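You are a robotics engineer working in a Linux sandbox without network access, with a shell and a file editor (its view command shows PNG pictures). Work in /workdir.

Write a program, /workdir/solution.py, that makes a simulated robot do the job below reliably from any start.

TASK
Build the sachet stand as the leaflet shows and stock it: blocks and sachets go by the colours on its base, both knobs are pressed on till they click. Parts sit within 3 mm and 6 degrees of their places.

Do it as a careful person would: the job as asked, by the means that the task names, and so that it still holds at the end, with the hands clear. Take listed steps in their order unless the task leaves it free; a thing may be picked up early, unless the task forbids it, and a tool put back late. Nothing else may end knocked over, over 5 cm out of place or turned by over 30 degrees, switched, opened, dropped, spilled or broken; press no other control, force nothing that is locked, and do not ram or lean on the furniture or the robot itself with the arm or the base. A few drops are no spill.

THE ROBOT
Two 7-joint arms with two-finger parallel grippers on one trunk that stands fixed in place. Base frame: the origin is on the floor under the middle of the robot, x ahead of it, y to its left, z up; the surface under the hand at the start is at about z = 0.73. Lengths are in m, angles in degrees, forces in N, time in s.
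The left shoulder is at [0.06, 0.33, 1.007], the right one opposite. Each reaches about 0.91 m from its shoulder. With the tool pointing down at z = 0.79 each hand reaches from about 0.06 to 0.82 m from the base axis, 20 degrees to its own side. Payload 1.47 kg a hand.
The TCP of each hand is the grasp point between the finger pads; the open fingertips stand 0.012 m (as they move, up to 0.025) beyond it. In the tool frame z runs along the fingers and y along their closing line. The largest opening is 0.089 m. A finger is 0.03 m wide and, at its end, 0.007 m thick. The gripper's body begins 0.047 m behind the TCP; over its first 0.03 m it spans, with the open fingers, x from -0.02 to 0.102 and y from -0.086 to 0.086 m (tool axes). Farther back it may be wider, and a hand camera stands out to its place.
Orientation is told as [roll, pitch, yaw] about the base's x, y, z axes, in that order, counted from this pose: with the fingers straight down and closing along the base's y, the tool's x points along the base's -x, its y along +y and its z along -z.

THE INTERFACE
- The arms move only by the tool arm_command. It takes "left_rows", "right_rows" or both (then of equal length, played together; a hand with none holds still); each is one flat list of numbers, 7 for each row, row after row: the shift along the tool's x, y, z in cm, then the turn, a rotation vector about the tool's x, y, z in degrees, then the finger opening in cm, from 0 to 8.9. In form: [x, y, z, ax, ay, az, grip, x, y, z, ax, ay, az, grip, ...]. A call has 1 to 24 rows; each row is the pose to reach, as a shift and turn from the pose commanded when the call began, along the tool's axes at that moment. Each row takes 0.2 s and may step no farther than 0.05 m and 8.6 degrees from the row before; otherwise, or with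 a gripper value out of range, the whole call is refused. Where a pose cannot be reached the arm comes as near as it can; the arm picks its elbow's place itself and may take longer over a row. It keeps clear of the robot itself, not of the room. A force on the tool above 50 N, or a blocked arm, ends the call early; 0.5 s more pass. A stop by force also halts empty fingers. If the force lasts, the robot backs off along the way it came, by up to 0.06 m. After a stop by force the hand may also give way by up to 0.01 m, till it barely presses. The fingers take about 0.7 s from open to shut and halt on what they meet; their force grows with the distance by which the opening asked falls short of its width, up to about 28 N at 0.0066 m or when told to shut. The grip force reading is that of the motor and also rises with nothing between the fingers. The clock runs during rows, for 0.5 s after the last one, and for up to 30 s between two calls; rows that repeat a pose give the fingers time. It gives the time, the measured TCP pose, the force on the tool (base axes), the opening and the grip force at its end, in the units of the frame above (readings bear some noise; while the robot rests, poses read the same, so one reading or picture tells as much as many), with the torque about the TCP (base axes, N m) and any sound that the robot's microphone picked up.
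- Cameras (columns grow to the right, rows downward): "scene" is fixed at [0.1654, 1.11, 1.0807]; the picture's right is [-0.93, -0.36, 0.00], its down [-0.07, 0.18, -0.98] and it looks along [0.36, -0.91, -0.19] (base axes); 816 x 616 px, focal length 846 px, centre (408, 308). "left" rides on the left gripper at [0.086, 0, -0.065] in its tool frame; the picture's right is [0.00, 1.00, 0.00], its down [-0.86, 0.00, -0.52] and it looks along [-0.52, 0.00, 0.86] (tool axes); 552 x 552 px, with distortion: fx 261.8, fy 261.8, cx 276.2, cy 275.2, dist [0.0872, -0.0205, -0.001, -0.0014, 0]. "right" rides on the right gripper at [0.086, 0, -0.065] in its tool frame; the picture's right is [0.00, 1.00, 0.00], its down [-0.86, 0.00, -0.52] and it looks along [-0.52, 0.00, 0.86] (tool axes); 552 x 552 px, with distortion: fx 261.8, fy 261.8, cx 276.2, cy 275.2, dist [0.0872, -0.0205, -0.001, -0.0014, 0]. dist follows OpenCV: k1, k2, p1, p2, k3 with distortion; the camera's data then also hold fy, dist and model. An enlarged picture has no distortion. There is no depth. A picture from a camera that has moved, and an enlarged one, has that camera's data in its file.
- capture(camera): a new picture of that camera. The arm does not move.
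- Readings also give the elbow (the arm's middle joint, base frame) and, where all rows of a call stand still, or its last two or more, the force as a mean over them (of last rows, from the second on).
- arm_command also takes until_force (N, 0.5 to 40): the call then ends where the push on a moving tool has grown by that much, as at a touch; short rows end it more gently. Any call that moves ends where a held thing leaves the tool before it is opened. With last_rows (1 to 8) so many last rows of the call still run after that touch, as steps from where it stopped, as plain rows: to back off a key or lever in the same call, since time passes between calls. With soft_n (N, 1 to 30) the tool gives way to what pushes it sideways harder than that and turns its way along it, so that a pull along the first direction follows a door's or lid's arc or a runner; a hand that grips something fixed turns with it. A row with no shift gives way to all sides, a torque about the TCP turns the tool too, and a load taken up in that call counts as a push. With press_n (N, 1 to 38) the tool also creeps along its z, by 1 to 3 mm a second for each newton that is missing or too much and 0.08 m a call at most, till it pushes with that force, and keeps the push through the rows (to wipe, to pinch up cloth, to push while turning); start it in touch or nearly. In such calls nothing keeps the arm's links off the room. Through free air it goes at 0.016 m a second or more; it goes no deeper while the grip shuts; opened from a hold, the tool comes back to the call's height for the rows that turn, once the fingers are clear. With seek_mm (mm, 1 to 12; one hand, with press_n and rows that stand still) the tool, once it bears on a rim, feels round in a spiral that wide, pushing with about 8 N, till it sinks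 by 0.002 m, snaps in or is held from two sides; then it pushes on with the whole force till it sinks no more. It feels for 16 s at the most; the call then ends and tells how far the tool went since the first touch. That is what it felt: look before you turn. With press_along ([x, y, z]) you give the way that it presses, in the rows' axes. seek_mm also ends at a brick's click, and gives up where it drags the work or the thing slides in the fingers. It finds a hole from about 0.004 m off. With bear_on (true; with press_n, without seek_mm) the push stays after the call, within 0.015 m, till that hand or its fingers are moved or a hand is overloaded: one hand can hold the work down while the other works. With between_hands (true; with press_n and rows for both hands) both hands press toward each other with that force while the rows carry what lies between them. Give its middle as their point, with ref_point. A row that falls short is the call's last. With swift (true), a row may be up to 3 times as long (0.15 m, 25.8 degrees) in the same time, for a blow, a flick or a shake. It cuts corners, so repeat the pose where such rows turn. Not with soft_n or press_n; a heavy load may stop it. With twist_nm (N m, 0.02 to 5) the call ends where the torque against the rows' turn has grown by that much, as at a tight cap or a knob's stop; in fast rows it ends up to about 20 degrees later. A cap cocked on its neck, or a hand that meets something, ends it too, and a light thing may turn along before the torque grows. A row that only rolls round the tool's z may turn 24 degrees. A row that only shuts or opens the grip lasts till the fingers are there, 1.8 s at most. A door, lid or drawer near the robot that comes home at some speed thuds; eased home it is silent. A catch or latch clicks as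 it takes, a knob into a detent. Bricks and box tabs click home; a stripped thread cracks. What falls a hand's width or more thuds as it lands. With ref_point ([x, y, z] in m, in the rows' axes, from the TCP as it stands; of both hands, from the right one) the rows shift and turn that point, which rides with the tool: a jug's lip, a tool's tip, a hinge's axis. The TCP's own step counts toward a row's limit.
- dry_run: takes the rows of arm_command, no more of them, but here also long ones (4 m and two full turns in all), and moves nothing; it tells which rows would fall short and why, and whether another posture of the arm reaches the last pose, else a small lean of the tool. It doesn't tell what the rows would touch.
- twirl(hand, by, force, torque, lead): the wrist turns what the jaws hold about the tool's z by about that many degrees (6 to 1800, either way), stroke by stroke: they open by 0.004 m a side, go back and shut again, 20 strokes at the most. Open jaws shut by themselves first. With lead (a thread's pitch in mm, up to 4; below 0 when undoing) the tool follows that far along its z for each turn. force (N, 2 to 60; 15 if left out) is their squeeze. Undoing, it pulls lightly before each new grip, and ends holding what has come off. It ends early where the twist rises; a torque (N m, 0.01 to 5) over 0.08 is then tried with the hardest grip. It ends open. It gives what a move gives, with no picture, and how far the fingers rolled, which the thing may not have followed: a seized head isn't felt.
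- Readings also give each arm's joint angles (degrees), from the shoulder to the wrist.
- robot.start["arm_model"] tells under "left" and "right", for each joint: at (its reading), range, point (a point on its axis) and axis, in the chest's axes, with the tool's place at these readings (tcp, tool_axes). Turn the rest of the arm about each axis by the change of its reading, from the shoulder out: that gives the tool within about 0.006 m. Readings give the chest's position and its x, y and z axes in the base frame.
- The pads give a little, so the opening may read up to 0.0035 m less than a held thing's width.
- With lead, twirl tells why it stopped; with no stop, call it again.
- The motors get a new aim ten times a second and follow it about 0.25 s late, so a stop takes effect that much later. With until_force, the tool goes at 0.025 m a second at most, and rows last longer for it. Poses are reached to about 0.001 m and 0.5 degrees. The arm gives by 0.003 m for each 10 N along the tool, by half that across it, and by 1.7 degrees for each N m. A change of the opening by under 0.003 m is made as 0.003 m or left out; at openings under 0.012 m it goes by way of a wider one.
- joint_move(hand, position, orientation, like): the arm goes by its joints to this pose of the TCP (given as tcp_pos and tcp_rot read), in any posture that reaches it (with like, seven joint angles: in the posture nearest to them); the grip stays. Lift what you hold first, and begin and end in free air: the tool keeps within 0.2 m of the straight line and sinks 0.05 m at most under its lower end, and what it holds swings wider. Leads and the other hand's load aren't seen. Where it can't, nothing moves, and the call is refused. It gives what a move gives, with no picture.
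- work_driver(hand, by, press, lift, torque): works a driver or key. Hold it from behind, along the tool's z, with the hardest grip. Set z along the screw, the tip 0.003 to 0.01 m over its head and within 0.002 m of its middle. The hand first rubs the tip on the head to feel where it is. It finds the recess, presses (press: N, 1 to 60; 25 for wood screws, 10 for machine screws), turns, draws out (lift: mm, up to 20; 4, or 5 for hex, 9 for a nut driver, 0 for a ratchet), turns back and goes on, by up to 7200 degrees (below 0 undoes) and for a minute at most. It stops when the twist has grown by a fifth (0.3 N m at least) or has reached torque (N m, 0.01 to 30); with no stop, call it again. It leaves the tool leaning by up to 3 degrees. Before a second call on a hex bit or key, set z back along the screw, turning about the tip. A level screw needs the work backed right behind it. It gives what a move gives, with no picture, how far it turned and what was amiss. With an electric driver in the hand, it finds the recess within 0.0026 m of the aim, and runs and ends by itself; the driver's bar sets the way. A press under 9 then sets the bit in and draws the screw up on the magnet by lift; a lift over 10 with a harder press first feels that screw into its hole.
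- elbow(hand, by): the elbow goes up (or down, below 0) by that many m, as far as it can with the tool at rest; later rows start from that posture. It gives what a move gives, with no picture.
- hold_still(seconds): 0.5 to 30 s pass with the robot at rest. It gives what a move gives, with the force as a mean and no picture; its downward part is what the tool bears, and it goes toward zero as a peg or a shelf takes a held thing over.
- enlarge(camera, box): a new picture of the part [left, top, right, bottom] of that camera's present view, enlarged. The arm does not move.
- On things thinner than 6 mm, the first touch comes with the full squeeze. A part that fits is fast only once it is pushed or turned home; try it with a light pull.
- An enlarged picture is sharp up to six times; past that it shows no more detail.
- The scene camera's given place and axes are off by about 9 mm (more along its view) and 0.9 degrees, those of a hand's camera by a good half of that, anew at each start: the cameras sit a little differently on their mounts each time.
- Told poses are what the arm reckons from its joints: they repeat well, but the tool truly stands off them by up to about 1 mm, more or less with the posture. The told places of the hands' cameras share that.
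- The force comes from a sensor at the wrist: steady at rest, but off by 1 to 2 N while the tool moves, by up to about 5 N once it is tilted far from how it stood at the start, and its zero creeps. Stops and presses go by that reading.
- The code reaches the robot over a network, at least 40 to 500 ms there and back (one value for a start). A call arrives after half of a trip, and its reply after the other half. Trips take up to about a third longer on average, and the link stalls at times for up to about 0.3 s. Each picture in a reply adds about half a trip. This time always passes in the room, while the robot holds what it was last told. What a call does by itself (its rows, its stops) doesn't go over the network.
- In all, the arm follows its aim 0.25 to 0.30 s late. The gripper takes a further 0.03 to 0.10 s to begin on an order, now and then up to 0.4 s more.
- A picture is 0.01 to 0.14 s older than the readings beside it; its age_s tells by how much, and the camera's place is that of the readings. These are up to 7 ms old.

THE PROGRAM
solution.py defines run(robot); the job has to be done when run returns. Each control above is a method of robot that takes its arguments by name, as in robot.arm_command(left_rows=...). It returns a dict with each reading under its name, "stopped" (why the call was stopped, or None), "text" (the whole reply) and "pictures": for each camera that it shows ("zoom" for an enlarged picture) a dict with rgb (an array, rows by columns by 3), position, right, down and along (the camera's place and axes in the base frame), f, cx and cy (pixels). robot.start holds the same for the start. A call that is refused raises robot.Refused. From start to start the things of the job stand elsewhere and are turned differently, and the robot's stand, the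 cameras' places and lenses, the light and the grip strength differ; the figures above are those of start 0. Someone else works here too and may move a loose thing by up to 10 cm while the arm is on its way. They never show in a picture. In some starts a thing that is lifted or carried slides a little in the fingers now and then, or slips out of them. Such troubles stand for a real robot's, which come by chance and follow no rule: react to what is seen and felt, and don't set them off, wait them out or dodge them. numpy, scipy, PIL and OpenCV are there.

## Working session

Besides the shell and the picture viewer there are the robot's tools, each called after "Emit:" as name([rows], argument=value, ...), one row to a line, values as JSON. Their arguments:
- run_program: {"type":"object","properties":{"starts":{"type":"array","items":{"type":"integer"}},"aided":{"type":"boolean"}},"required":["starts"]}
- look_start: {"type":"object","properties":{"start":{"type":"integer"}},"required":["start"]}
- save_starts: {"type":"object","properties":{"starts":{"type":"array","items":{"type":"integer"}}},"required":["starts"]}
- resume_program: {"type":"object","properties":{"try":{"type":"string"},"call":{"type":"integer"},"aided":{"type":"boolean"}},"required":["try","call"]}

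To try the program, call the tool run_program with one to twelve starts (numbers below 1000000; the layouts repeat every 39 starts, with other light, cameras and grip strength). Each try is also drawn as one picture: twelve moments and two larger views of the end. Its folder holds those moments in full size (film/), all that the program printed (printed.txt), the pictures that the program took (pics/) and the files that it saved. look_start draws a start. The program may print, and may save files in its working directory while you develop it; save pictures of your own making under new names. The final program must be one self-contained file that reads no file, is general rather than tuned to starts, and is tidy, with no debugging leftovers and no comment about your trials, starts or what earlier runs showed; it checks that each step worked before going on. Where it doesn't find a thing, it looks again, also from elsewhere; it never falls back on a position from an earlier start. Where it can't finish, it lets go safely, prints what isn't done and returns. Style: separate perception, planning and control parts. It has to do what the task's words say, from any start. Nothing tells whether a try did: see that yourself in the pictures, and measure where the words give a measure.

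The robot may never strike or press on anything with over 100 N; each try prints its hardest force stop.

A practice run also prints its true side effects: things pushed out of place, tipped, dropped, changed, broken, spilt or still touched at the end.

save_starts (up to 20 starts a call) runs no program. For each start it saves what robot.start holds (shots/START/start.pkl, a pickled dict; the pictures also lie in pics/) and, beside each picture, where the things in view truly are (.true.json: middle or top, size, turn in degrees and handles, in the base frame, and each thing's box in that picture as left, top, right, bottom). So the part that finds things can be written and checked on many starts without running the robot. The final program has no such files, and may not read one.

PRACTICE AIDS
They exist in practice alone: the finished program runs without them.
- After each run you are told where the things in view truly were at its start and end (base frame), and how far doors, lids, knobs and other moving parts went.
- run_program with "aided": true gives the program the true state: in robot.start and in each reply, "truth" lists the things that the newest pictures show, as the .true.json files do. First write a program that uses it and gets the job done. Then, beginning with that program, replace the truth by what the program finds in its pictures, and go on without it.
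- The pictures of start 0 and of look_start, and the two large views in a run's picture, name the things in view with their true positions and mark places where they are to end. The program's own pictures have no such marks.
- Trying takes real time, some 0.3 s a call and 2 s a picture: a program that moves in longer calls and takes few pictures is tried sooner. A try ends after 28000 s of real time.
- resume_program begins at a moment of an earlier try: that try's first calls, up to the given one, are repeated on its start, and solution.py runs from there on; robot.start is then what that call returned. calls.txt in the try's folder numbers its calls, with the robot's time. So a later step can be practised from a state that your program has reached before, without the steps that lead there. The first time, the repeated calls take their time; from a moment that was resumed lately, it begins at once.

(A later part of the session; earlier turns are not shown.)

```bash
cd /workdir; cp -r src tmp/src_v42; dev/mk.sh dev/dbg.py tmp/opt.py; cat dev/dbg.py; cat src/00_head.py src/90_task.py src/85_handling.py; df -h /workdir | tail -1
```

```text
import pickle, time as _time, traceback, io, os
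np.set_printoptions(suppress=True, linewidth=200, precision=2)
import builtins
_print, _said = builtins.print, []
def print(*a, **k):
    if SPY is None: return _print(*a, **k)
    line = ' '.join(str(v) for v in a); _said.append(line)
    with open('log.txt', 'a') as f: f.write(line + '\n')
_KIT = {k.name: k for k in (BASE, PLATE_RACK, SACHET_RACK, BLOCK, SACHET, BOARD, RAIL, BAR, KNOB, SIGN)}
class _Spy:
    truth = None
    def __init__(s, robot): s.r, s.n, s.start, s.Refused, s.t, s.wait = robot, 0, robot.start, robot.Refused, 0, 0
    def __getattr__(s, name):
        def call(**kw):
            t = _time.time()
            try: r = getattr(s.r, name)(**kw)
            except s.Refused as e:
                print('REFUSED', name, e)
                if name == 'joint_move': print('      from', next(h for h in BUILDER.hands if h.side == kw['hand']).joints, 'to', np.array(kw['like']), kw['hand'], np.array(kw['position']), 'tools', [h.T[:3, 3] for h in BUILDER.hands])
                raise
            s.truth = r.get('truth') or s.truth; s.n += 1; s.wait += _time.time() - t; s.t = r.get('time', s.t)
            for k, p in r.get('pictures', {}).items(): p['file'] = '%03d_%s' % (s.n, k)
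            odd = {k: v for k, v in r.items() if not k.startswith(('left_', 'right_', 'chest', 'text', 'pictures', 'time', 'stopped', 'truth')) and 'allow' not in k}
            if name in ('arm_command', 'joint_move') and (odd or r.get('stopped') or 'until_force' in kw):
                side = kw.get('hand') or ('left' if 'left_rows' in kw else 'right')
                print('   #%d %.0fs %s' % (s.n, s.t, side[0]), 1000 * np.array(r[side + '_tcp_pos']), 'F', r[side + '_wrist_force'], 'w', r[side + '_grip_width'], (r.get('stopped') or '').replace('stopped in row', 'STOP').replace('the force on the tool changed', '')[:(8 if 'was asked' in (r.get('stopped') or '') else 90)], str(odd)[:200] if odd else '')
            return r
        return call
class _P(pickle.Pickler):
    def persistent_id(s, o):
        if isinstance(o, Kind): return ('kind', o.name)
        if isinstance(o, Shape):
            for k in _KIT.values():
                if k.shape is o: return ('shape', k.name)
            if hasattr(o, 'args'): return ('grip', o.args)
        if isinstance(o, Grasp) and 0: pass
        if isinstance(o, _Spy): return ('robot', 0)
        if isinstance(o, type) and o.__module__ == View.__module__: return ('class', o.__name__)
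class _U(pickle.Unpickler):
    robot = None
    def persistent_load(s, i):
        return {'kind': lambda n: _KIT[n], 'shape': lambda n: _KIT[n].shape, 'grip': lambda a: gripper_shape(*a), 'robot': lambda n: s.robot, 'class': lambda n: globals()[n]}[i[0]](i[1])
_gs = gripper_shape
def gripper_shape(*a, **k):
    s = _gs(*a, **k)
    if not k: s.args = a
    return s
_vi = View.__init__
def _view_init(s, picture, *a, **k):
    _vi(s, picture, *a, **k); s.file = picture.get('file')
View.__init__ = _view_init
View.__getstate__ = lambda s: {k: v for k, v in s.__dict__.items() if k not in ('rgb', 'tone', 'layers')}
Hand.__getstate__ = lambda s: {k: v for k, v in s.__dict__.items() if k != 'readings'}
def _dump(name, o):
    with open(name, 'wb') as f: _P(f).dump(o)
def _load(name, robot=None):
    u = _U(open(name, 'rb')); u.robot = robot; return u.load()
def _views(views, folder):
    calls = [int(l.split()[0]) for l in open(folder + '/calls.txt') if l.split()[-1] in ('enlarge', 'capture')]
    files = dict(zip(calls[::-1], sorted((f for f in os.listdir(folder + '/pics') if f.endswith('png')), key=lambda f: -int(f.split('_')[0]))))
    for v in views:
        v.rgb = np.ascontiguousarray(cv2.imread(f'{folder}/pics/' + files[int(v.file.split('_')[0])])[..., ::-1]); v.tone = cv2.GaussianBlur(np.log(v.rgb.astype(np.float32) + 14), (0, 0), 0.8)
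SPY = None
Thing.missed_at = (); Step.releases = 0
def _p(T): return '(%.1f %.1f %.1f | %.1f %.1f %.1f)' % tuple(untwist(T))
def HOLD0(thing): return next(h.taken.pinch for h in BUILDER.hands if h.load is thing)
def _trace_scene(name):
    f = getattr(Scene, name)
    def g(s, views, *a, **k):
        if SPY is None: return f(s, views, *a, **k)
        if name == 'locate' and a[0].kind is SACHET_RACK: return f(s, views, *a, **k)
        tag = 'fit_%03d_%s' % (SPY.n, name); os.makedirs('fits', exist_ok=True)
        _dump(f'fits/{tag}.pkl', (s, views, a, k)); t = _time.time()
        if name == 'finds': pickle.dump(SPY.truth, open(f'fits/truth_{SPY.n:03d}.pkl', 'wb'))
        r = f(s, views, *a, **k)
        print('  ', tag, '%.1fs' % (_time.time() - t), ' '.join('%s:%d/%.2f' % (str(b).replace(' ', '_'), b.seen, b.support) for b in s.things if b.sought and b.seen and name != 'finds'), ['%d %s %s' % (e, u, _p(T)) for e, u, T in sorted(r, key=lambda f: -f[0])[:2]] if name == 'finds' else r if name != 'identify' else (a, r and _p(r.T))[1])
        if name == 'gauge': print('      hold', _p(inv(HOLD0(a[0])) @ a[0].parent.T), 'drift', _p(a[0].parent.parent.T))
        if name == 'finds' and SPY.truth: print('      truth', [(t['name'], np.round(1000 * np.array(t['centre']), 1).tolist(), {k: v for k, v in t.items() if k not in ('name', 'centre', 'box', 'size')}) for t in SPY.truth if 'centre' in t and np.linalg.norm(1000 * np.array(t['centre']) - a[0].middle) < 25], 'middle', a[0].middle)
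        if name in ('locate', 'inspect'): th = a[name == 'inspect']; print('      at', _p(th.world), 'in parent', _p(th.T) if th.parent else '')
        if name == 'calibrate': print('      mounts', [_p(m.T) for m in dict.fromkeys(v.mount for v in views)], 'base', _p(s.base.T), 'play', np.abs([untwist(v.drift.T) for v in views]).max(0))
        return r
    setattr(Scene, name, g)
for _n in ('identify', 'calibrate', 'locate', 'measure', 'inspect', 'finds', 'gauge'): _trace_scene(_n)
_measure = Builder.measure
def _m(s, hand, step, *a, **k):
    seat = _measure(s, hand, step, *a, **k)
    print('      miss', _p(inv(seat) @ hand.load.world), 'hold', _p(inv(hand.taken.pinch) @ hand.hold.T), 'drift', _p(hand.drift.T), _p(hand.partner.drift.T), 'base', _p(s.scene.base.T)); return seat
Builder.measure = _m
_lower = Builder.lower
def _l(s, hand, seat, *a):
    h = _lower(s, hand, seat, *a); print('      low', _p(inv(seat) @ hand.load.world)); return h
Builder.lower = _l
def _g(g): return 'w%d bite %.0f at (%.0f %.0f %.0f) z(%.2f %.2f %.2f)' % (g.width, g.bite, *g.T[:3, 3], *g.T[:3, 2])
_adv = Builder.advance
LAST = 99
def _a(s, step):
    if s.steps.index(step) > LAST: raise Stuck('enough')
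    step.n = getattr(step, 'n', 0) + 1
    if step.n > 24: raise Stuck('too long')
    _dump('state_%03d.pkl' % SPY.n, s); s._t = _time.time(); s._step = step; _adv(s, step)
Builder.advance = _a
_pick = Builder.pick
def _pk(s, thing, p):
    print('== #%d %.0fs' % (SPY.n, SPY.t), thing, p.hand.side, 'tilt %d' % round(180 - lean(p.sites[0].T @ p.grasp.T)), _g(p.grasp), 'open %.0f cost %.1f sites %d (%.1fs)' % (p.sites[0].fingers(p.grasp)[1], p.cost, len(p.sites), _time.time() - s._t))
    _pick(s, thing, p); k = s.steps.index(s._step)
    if k in DROPS and k not in _dropped and s._step.takes(thing): _dropped.add(k); _drop(s, p.hand, k)
Builder.pick = _pk
DROPS, _dropped = (), set()
def _drop(s, hand, k):
    """practice only: let the part fall on its way"""
    r = np.random.default_rng(int(1e4 * abs(s.scene.base.T[0, 3])) % 100000 + k)
    room = Room(s.scene.without(hand.load))
    p = next(plans([hand], [hand.grasp], seats(room, s._step.kind, s._step.seat(s.scene.base)), limit=40), None)
    path = p and s.way(hand, hover(hand, p.sites[0]))
    if not path: return
    poses = [hand.aim]
    for T in path: poses += line(poses[-1], T, 35)
    n = min(len(poses), int(r.integers(2, 7)))
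    hand.move(*poses[1:n])
    rows = []
    for T in (poses[n:n + 2] + [poses[-1]] * 2)[:2]:
        v = untwist(inv(hand.aim) @ T); rows += [*(v[:3] / 10), *v[3:], min(88.8, hand.width + 30) / 10]
    print('   DROP at', _p(hand.load.world))
    hand.note(hand.robot.arm_command(**{hand.side + '_rows': [float(v) for v in rows]})); hand.aim = hand.T
    hand.opening = min(88.8, hand.width)
    raise Lost(hand.let_go(), 'was dropped for practice')
def _note(name, text):
    f = getattr(Builder, name)
    def g(s, *a):
        print('-- #%d %.0fs' % (SPY.n, SPY.t), name, text(*a), '(%.1fs)' % (_time.time() - s._t)); return f(s, *a)
    setattr(Builder, name, g)
_note('insert', lambda step, p: '%s tilt %d open/drop %s cost %.1f' % (p.hand.side, round(180 - lean(p.sites[0].T @ p.grasp.T)), p.sites[0].fingers(p.grasp)[1:], p.cost))
_note('hand_over', lambda h, g, T: '%s gives %s, taken %s at %s' % (h.side, _g(h.grasp), _g(g), _p(T)))
_note('set_down', lambda p: _p(p.sites[0].T))
_note('put_away', lambda h: h.side)
_rb = Builder.right_boards
def _rbs(s, hand, step):
    print('      tenons', np.array(step.shifted_contacts)[:, 0] - step.contacts[:, 0]); return _rb(s, hand, step)
Builder.right_boards = _rbs
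_note('drag', lambda t, p: '%s %s tilt %d by %s cost %.1f' % (t, p.hand.side, round(180 - lean(p.sites[0].T @ p.grasp.T)), p.sites[1].T[:3, 3] - p.sites[0].T[:3, 3], p.cost))
_note('search', lambda t: '%s from %s' % (t, t.middle))
_grip = Hand.grip
def _gr(s, opening):
    _grip(s, opening)
    if SPY and not opening: print('   #%d shut w %.1f f %s F' % (SPY.n, s.width, s.read('grasp_force')), s.read('wrist_force'))
Hand.grip = _gr
_init = Builder.__init__
def _bi(s, robot):
    global BUILDER
    BUILDER = s; _init(s, robot)
Builder.__init__ = _bi
BUILDER = None
_run = run
def run(robot):
    global SPY, BUILDER
    SPY = _Spy(robot); t = _time.time()
    try:
        if RESUME:
            BUILDER = b = _load(RESUME, SPY); _dropped.update(range(sum(s.done for s in b.steps) + (not REDROP))); SPY.n = int(RESUME[-7:-4]); readings = dict(robot.start)
            for h in b.hands: h.readings = readings
            if 'left_tcp_pos' not in readings: b.hands[0].note(robot.hold_still(seconds=0.5)); SPY.n += 1
            b.build(); b.stand_clear()
        else: _run(SPY)
    except Exception:
        [print(l) for l in traceback.format_exc().splitlines()]
        if BUILDER: _dump('state_%03d.pkl' % SPY.n, BUILDER)
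    print('END calls', SPY.n, 'sim', SPY.t, 'real %.0f waiting %.0f' % (_time.time() - t, SPY.wait))
    _print('; '.join(l[:110] for l in _said if not l.startswith((' ', '==', '--', 'fitted', 'Traceback')))[-900:], '| fitted', sum(l.startswith('fitted') for l in _said))
RESUME, REDROP = None, False
"""Build the sachet stand as its leaflet shows, and stock it."""

import contextlib
import functools
import heapq
import itertools

import cv2
import numpy as np
from scipy import fft, ndimage
from scipy.spatial import ConvexHull
from scipy.spatial.transform import Rotation
# ----------------------------------------------------------------------------
# The job: what to do next.
# ----------------------------------------------------------------------------

class Builder(Fitter):
    def __init__(self, robot):
        super().__init__(robot)
        self.steps, self.tried = [], []

    def outlook(self, thing, T):
        """What it will cost to fit the thing from T when its turn has come."""
        scene, kind, costs = self.scene, thing.kind, []
        for k, step in enumerate(self.steps):
            if step.takes(thing) and not step.thing:
                built = [Body(s.kind.shape, scene.base.T @ s.T) for s in self.steps[:k]]
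                room = Room([b for b in scene.bodies if b in scene.scenery or not b.kind.grips] + built)
                plan = next(plans(self.hands, grasps(kind), [Site(room, T, lift_for(kind), Site.TAKING)],
                                  seats(room, kind, scene.base.T @ step.T)), None)
                costs.append(plan.cost if plan else np.inf)
        return max(costs)

    def stopovers(self, thing, below=np.inf):
        """Sites on the table where the thing can stand and be fitted from at a cost below the given one."""
        room, sites, radius = Room(self.scene.without(thing)), [], np.linalg.norm(thing.shape.high[:2]) + 12
        for place in self.scene.free_places(thing, radius, (450, thing.middle[1]), 6) if thing.kind.stands else ():
            for yaw in (0, 90) if thing.kind is not KNOB and len(sites) < 8 else (0,) * (len(sites) < 24):
                cost = self.outlook(thing, place @ pose(yaw=yaw))
                sites += [Site(room, place @ pose(yaw=yaw + turn), 20, Site.LEAVING, cost / 2)
                          for turn in thing.kind.turns if cost < below]
        return sites

    def first_plan(self, thing, *sites, limit=FAIR, options=grasps):
        """The cheapest Plan that takes the thing from where it is to one of the sites, or None."""
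        return next(plans(self.hands, options(thing.kind), sources(Room(self.scene.without(thing)), thing), *sites,
                          shunned=self.tried, limit=limit), None)

    def fetch_far_knob(self):
        """Pick up a knob that the finished frame would bar the way to.  Tells whether there was one."""
        for knob in sorted(self.scene.all(KNOB), key=lambda k: k.middle[0]):
            cost = self.outlook(knob, knob.world)
            plan = self.first_plan(knob, self.stopovers(knob, cost - 2), limit=LAST_RESORT) if cost > 7 else None
            if plan:
                self.pick(knob, plan)
                return True
        return False

    def fetch(self, step, loose):
        """Pick up a part for the step: one that has fallen first, and by the simplest way that leads to its seat."""
        def goals(thing):
            return seats(Room(self.scene.without(thing)), step.kind, step.seat(self.scene.base))

        def by_handover(thing):
            room = Room(self.scene.without(thing))
            holds = plans(self.hands, grasps(step.kind), sources(room, thing), shunned=self.tried, limit=LAST_RESORT, varied=True)
            best = Passing(room, self.hands, step.kind, goals(thing)).best(holds)
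            return best and best[0]

        ways = (lambda thing: self.first_plan(thing, goals(thing)),
                lambda thing: self.first_plan(thing, self.stopovers(thing)),
                lambda thing: len(self.tried) < 6 and drag_plan(self.scene, self.hands, thing),
                by_handover,
                lambda thing: self.first_plan(thing, goals(thing), limit=LAST_RESORT),
                lambda thing: self.first_plan(thing, limit=LAST_RESORT, options=makeshift_grasps))
        for things, way in itertools.product(([t for t in loose if t.parent is None], [t for t in loose if t.parent]), ways):
            options = [(plan, thing) for thing in things if (plan := way(thing))]
            if options:
                plan, thing = min(options, key=lambda option: option[0].cost)
                self.tried.append((plan.hand, plan.grasp.T))
                return self.pick(thing, plan) if plan.grasp.width else self.drag(thing, plan)
        step.dead_ends += 1
        if step.dead_ends > 2:
< truncated 34 characters >can fetch the {step}")
        raise Lost(loose[0], "seems to be out of reach")

    def deliver(self, hand, step):
        """Fit the held part if this hold allows it; otherwise get a better hold."""
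        thing, grasp = hand.load, hand.grasp
        room = Room(self.scene.without(thing))
        goals = seats(room, step.kind, step.seat(self.scene.base)) if step.takes(thing) else []
        direct = list(plans([hand], [grasp], goals, limit=LAST_RESORT))
        fair = [plan for plan in direct if plan.cost < FAIR]
        if fair:
            return self.insert(step, next((p for p in fair if self.way(hand, hover(hand, p.sites[0]))), fair[0]))
        stopover = next(plans([hand], [grasp], self.stopovers(thing), limit=LAST_RESORT), None)
        if stopover:
            return self.set_down(stopover)
        handover = goals and Passing(room, self.hands, step.kind, goals).best([Plan(hand, grasp, (), 0.0)])
        if handover:
            return self.hand_over(hand, *handover[1:])
        return self.insert(step, direct[0]) if direct else self.put_away(hand)

    def fasten(self, step):
        """Press the step's knob home, with the hand that has set it on if that is still there."""
        knob = step.thing
        hand = min(self.hands, key=lambda h: gap(h.T, knob.world)[0])
        if gap(hand.T, knob.world)[0] > 80:
            plan = self.first_plan(knob, limit=LAST_RESORT)
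            if plan is None:
                raise Stuck("no hand can press the knob")
            hand = plan.hand
            self.stand_by(hand.partner)
            self.travel(hand, knob.world @ plan.grasp.backed_off(plan.grasp.bite + 14))
        step.presses += 1
        step.done = self.press_home(hand, knob) or step.presses == 3
        if step.presses == 3:
            print("a knob is pressed on, but no click was heard")

    def advance(self, step):
        """Do the next thing that the step calls for."""
        base = self.scene.base
        lost = next((t for t in self.scene.things if t.lost), None)
        holder = next((hand for hand in self.hands if hand.load), None)
        loose = [t for t in self.scene.things if step.takes(t) and t.parent is not base]
        seated = next((t for t in loose if step.seated(base, t)), None)
        if lost:
            self.search(lost)
        elif holder and holder.setbacks >= 3:
            self.put_away(holder)
        elif holder:
            self.deliver(holder, step)
        elif step.thing:
            self.fasten(step)
        elif seated:
            step.accept(base, seated)
        elif not (step is self.steps[len(POCKETS)] and self.fetch_far_knob()):
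            self.fetch(step, loose)

    def carry_out(self, step):
        self.tried = []
        for _ in range(40):
            try:
                self.advance(step)
            except Trouble as trouble:
                print(trouble)
                for hand in self.hands:
                    hand.setbacks += 1
            if step.done:
                return print(f"fitted: {step}")
        raise Stuck(f"the {step} will not be fitted")

    def build(self):
        self.steps = self.steps or leaflet_steps(self.survey())
        for step in self.steps:
            if not step.done:
                self.carry_out(step)

    def stand_clear(self):
        """Let go of what is still held, and take both hands away from the work."""
        for hand in self.hands:
            for _ in range(3):
                with contextlib.suppress(Trouble):
                    if hand.load:
                        self.put_away(hand)
                    self.stand_by(hand)
                    break


def run(robot):
    builder = Builder(robot)
    try:
        builder.build()
    except (Stuck, Trouble, robot.Refused) as reason:
        left = ", ".join(str(step) for step in builder.steps if not step.done)
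        print(f"Stopped: {reason}.  Not done: {left or 'the whole stand'}.")
    builder.stand_clear()
# ----------------------------------------------------------------------------
# Control, part 3: taking, passing, fitting and pressing a part.
# ----------------------------------------------------------------------------

class Fitter(Crew):
    def close_on(self, hand, grasp, T, feel=False):
        """Reach for the part at T and shut the fingers.  Tells whether they hold it; if not they have backed off.

        With feel, the fingertips first feel for what the part lies on, and then rise by what they grow in shutting.
        """
        opening, goal = hand.opening, T @ grasp.T
        if not hand.move(T @ grasp.backed_off(grasp.bite + 8), goal, step=5, until_force=7) or gap(hand.T, goal)[0] < 2:
            if feel:
                growth = fingertip(grasp.width) - fingertip(opening)
                hand.move(goal @ shift(z=growth + 3), step=0.8, until_force=3)
                hand.move(hand.aim @ shift(z=-max(growth - 1, 0)))
            hand.grip(grasp.shut)
            if hand.holds and -4.5 < hand.width - grasp.width < 3:
                return True
            hand.grip(opening)
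        hand.move(T @ grasp.backed_off(grasp.bite + 14), step=10)
        return False

    def approach(self, thing, plan):
        """Bring the fingers up to a part, looking at it on the way.  Returns the pose in which to take it."""
        hand, grasp, site = plan.hand, plan.grasp, plan.sites[0]
        self.stand_by(hand.partner)
        hand.opening = site.fingers(grasp)[1]
        tipped = inv(taken_at(thing)) @ site.T
        self.travel(hand, hand.arm.pulled_in(site.T @ grasp.backed_off(grasp.bite + 55), 8))
        for back in (grasp.bite + 14, 0):
            around = apply(thing.world, box(*np.c_[thing.shape.low - 12, thing.shape.high + 12].ravel()))
            if not self.scene.locate(self.look(hand, around), thing, 8 if back and not thing.parent else 3):
                thing.chain[-1].lost = not seen(thing.chain[-1])
                thing.missed_at += (thing.middle,) * (thing.parent is None)
                raise Lost(thing, "is not where it was")
            if back:
                hand.go(taken_at(thing) @ tipped @ grasp.backed_off(back), step=20, rest=1)
        return taken_at(thing) @ tipped

    def pick(self, thing, plan):
        hand, grasp, site = plan.hand, plan.grasp, plan.sites[0]
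        if not self.close_on(hand, grasp, self.approach(thing, plan), grasp.bite < 6):
            raise Lost(thing, "was not between the fingers")
        hand.take(thing, grasp)
        if hand.move(raised(hand.aim, site.rise), step=5, until_force=15):
            self.withdraw(hand, site.fingers(grasp)[1])
            raise Lost(thing, "is caught")

    def drag(self, thing, plan):
        """Press on a lying part with the shut fingertips and slide it; it is sought anew afterwards."""
        hand, (start, end) = plan.hand, plan.sites
        touch, slide = self.approach(thing, plan) @ plan.grasp.T, end.T @ inv(start.T)
        hand.move(touch, raised(touch, TABLE - thing.corners[:, 2].max() - 4), step=1.5, until_force=4)
        hand.move(raised(hand.aim, -2), step=1, rest=1)
        hand.move(slide @ hand.aim, step=5, until_force=12)
        thing.attach(None, slide @ thing.world)
        thing.lost = True
        hand.go(raised(hand.aim, 20), step=10)

    def withdraw(self, hand, opening, by=12):
        """Open the fingers and draw them off the part."""
        bite, thing = hand.taken.bite, hand.let_go()
        hand.grip(opening)
        hand.move(hand.aim @ shift(z=-bite - by), step=10, rest=1)
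        return thing

    def hand_over(self, giver, taken, T):
        """Pass the load to the other hand, with the part at T."""
        taker, thing = giver.partner, giver.load
        self.stand_by(taker)
        self.travel(giver, giver.arm.pulled_in(shift(y=200 * outward(giver.arm)) @ giver.pose_for(T), 20))
        taker.opening = taken.opened(14)
        self.travel(taker, T @ taken.backed_off(taken.bite + 50))
        self.travel(giver, giver.pose_for(T))
        aside = self.look_from_aside(taker, thing.corners)
        for back in (taken.bite + 14, 0):
            views = aside + self.look(taker, thing.corners) + self.look(giver, thing.corners, giver.drift)
            if not self.scene.gauge(views, thing):
                raise Trouble(f"the {thing} has turned in the fingers")
            if elbow_room(giver.grasp, taken) < 0.5:
                raise Trouble(f"the {thing} has slid in the fingers")
            if back:
                taker.go(thing.world @ taken.backed_off(back), step=20, rest=1)
        if not self.close_on(taker, taken, thing.world):
            raise Trouble(f"the {taker.side} hand did not get hold of the {thing}")
        self.withdraw(giver, giver.taken.opened(14), 50)
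        taker.take(thing, taken)
        self.stand_by(giver)

    def set_down(self, plan):
        """Stand the held part on the table."""
        hand, site = plan.hand, plan.sites[0]
        self.stand_by(hand.partner)
        self.travel(hand, hand.pose_for(raised(site.T, HOVER)))
        hand.move(hand.pose_for(raised(site.T, 8)), step=4, until_force=4)
        hand.move(hand.pose_for(raised(site.T, -4)), step=1, until_force=4)
        self.withdraw(hand, site.fingers(plan.grasp)[1]).attach(None, site.T)

    def put_away(self, hand):
        """Lower the held part onto a free place, however it hangs, and let go."""
        self.stand_by(hand.partner)
        options = [raised(T, 40) for T in itertools.islice(resting_poses(self.scene, hand), 24)]
        if options:
            self.travel(hand, next((T for T in options if self.way(hand, T)), options[0]))
        hand.move(raised(hand.aim, TABLE + 5 - hand.aim[2, 3]), step=3, until_force=4)
        self.withdraw(hand, FULLY_OPEN, 40).lost = True

    def measure(self, hand, step, close):
        """Look at the held part and its seat with both cameras.  Returns the seat, turned like the part."""
        thing, base = hand.load, self.scene.base
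        seat = step.seat(base)
        whole = np.vstack([thing.corners, apply(seat, step.contacts)])
        spots = [apply(seat, point + box(-22, 22, -22, 22, -12, 25)) for point in step.contacts]
        spots = [np.vstack(spots)] if step.span < 50 else spots
        shows = self.scene.measure(self.look_twice(hand, whole, *(spots if close else ())), thing)
        hand.check_load()
        if not seen(base, 0.35):
            raise Lost(base, "is not where it was")
        if not shows:
            raise Trouble(f"the {thing} has turned in the fingers")
        seat = step.seat(base)
        return seat @ step.nearest_turn(seat, thing.world)

    def lower(self, hand, seat, top, bottom):
        """Bring the held part down on its seat till it bears.  Returns how high above the seat it is then."""
        heights, kind = [top], hand.load.kind
        while heights[-1] > bottom:
            heights.append(max(bottom, heights[-1] - (3.5 if bottom + 10 < heights[-1] < kind.entry - 3 else 1.0)))
        hand.move(*(hand.pose_for(raised(seat, h)) for h in heights), until_force=4 if kind is SACHET else 5)
        return (inv(seat) @ hand.load.world)[2, 3]

    def right_boards(self, hand, step):
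        """Draw each end board that leans upright, by its tenon in a slot of the held bar.  Tells whether one did lean."""
        home = self.scene.base.world @ step.T
        turn = step.nearest_turn(home, hand.load.world)
        leaning = [(due, tenon) for due, tenon in zip(step.contacts, step.shifted_contacts) if abs(tenon[0] - due[0]) > 2]
        for due, tenon in leaning:
            tipped = pose(pitch=np.copysign(3, due[0])) @ shift(-due[0]) @ turn
            way = [home @ shift(*(point + up * UP)) @ tipped for point, up in ((tenon, 4), (tenon, -5), (due, -5))]
            hand.move(*map(hand.pose_for, way), step=1.5, rest=1, until_force=4)
            hand.go(raised(hand.aim, 9), hand.pose_for(raised(home @ turn, BAR.entry + 4.5)), step=4, rest=1)
        return bool(leaning)

    def insert(self, step, plan):
        """Bring the held part over its seat and into it, and let go."""
        hand, kind, site = plan.hand, step.kind, plan.sites[0]
        _, opening, drop = site.fingers(plan.grasp)
        self.stand_by(hand.partner)
        self.travel(hand, hover(hand, site))
        seat = self.measure(hand, step, False)
        if gap(plan.grasp.T, hand.grasp.T)[1] > 7:
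            raise Trouble(f"the {hand.load} has turned in the fingers")
        hand.move(*(hand.pose_for(raised(seat, kind.entry + h)) for h in (12, 4.5)), step=5, rest=1, until_force=6)
        for offsets in step.trials():
            seat, height = self.measure(hand, step, True), kind.entry + 3.5
            if kind is BAR and self.right_boards(hand, step):
                seat = self.measure(hand, step, True)
            for offset in offsets:
                height = self.lower(hand, seat @ shift(*offset), height - 0.5, drop or -3.5)
                if height < (7 if kind is KNOB else drop + 2):
                    if self.went_down(hand, step):
                        return self.release(hand, step, opening)
                    break
            hand.go(*(hand.pose_for(raised(seat, kind.entry + h)) for h in (7, 4.5)), step=8, rest=1)
        hand.go(hand.pose_for(raised(seat, kind.entry + HOVER)), step=8)
        raise Trouble(f"the {hand.load} does not go in")

    def went_down(self, hand, step):
        """Whether the part has gone down with the hand; one that bears on a tenon may give way in the fingers instead."""
        if step.kind not in (BAR, KNOB):
            return True
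        self.measure(hand, step, False)
        return step.seated(self.scene.base, hand.load)

    def release(self, hand, step, opening):
        """Let go of the part on its seat, and see that it sits there."""
        base, thing = self.scene.base, self.withdraw(hand, opening)
        seat = step.seat(base)
        step.releases += 1
        thing.attach(base, seat @ step.nearest_turn(seat, thing.world))
        shows = self.scene.inspect(self.look_twice(hand, thing.corners), hand.drift, thing)
        thing.attach(None)
        if not (shows and step.seated(base, thing)):
            raise Lost(thing, "does not sit right")

    def press_home(self, hand, knob):
        """Press a knob down with the shut fingertips.  Tells whether it clicked."""
        clicks = hand.clicks
        hand.grip(0)
        touch = shift(*(apply(knob.world, knob.shape.high[2] * UP) - lowest_tip(hand.drift.world))) @ hand.T
        hand.go(raised(touch, 12), raised(touch, 4), step=10)
        hand.move(raised(touch, -8), step=1, until_force=4)
        for force in (22, 30, 38):
            if hand.clicks == clicks:
                hand.press(force)
        hand.opening = 40.0
        hand.go(raised(touch, 8), raised(touch, 25), step=5, rest=1)
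        self.scene.inspect(self.look_twice(hand, knob.corners), hand.drift, knob)
        return hand.clicks > clicks
/dev/vda        252G   13G   69G  16% /
```

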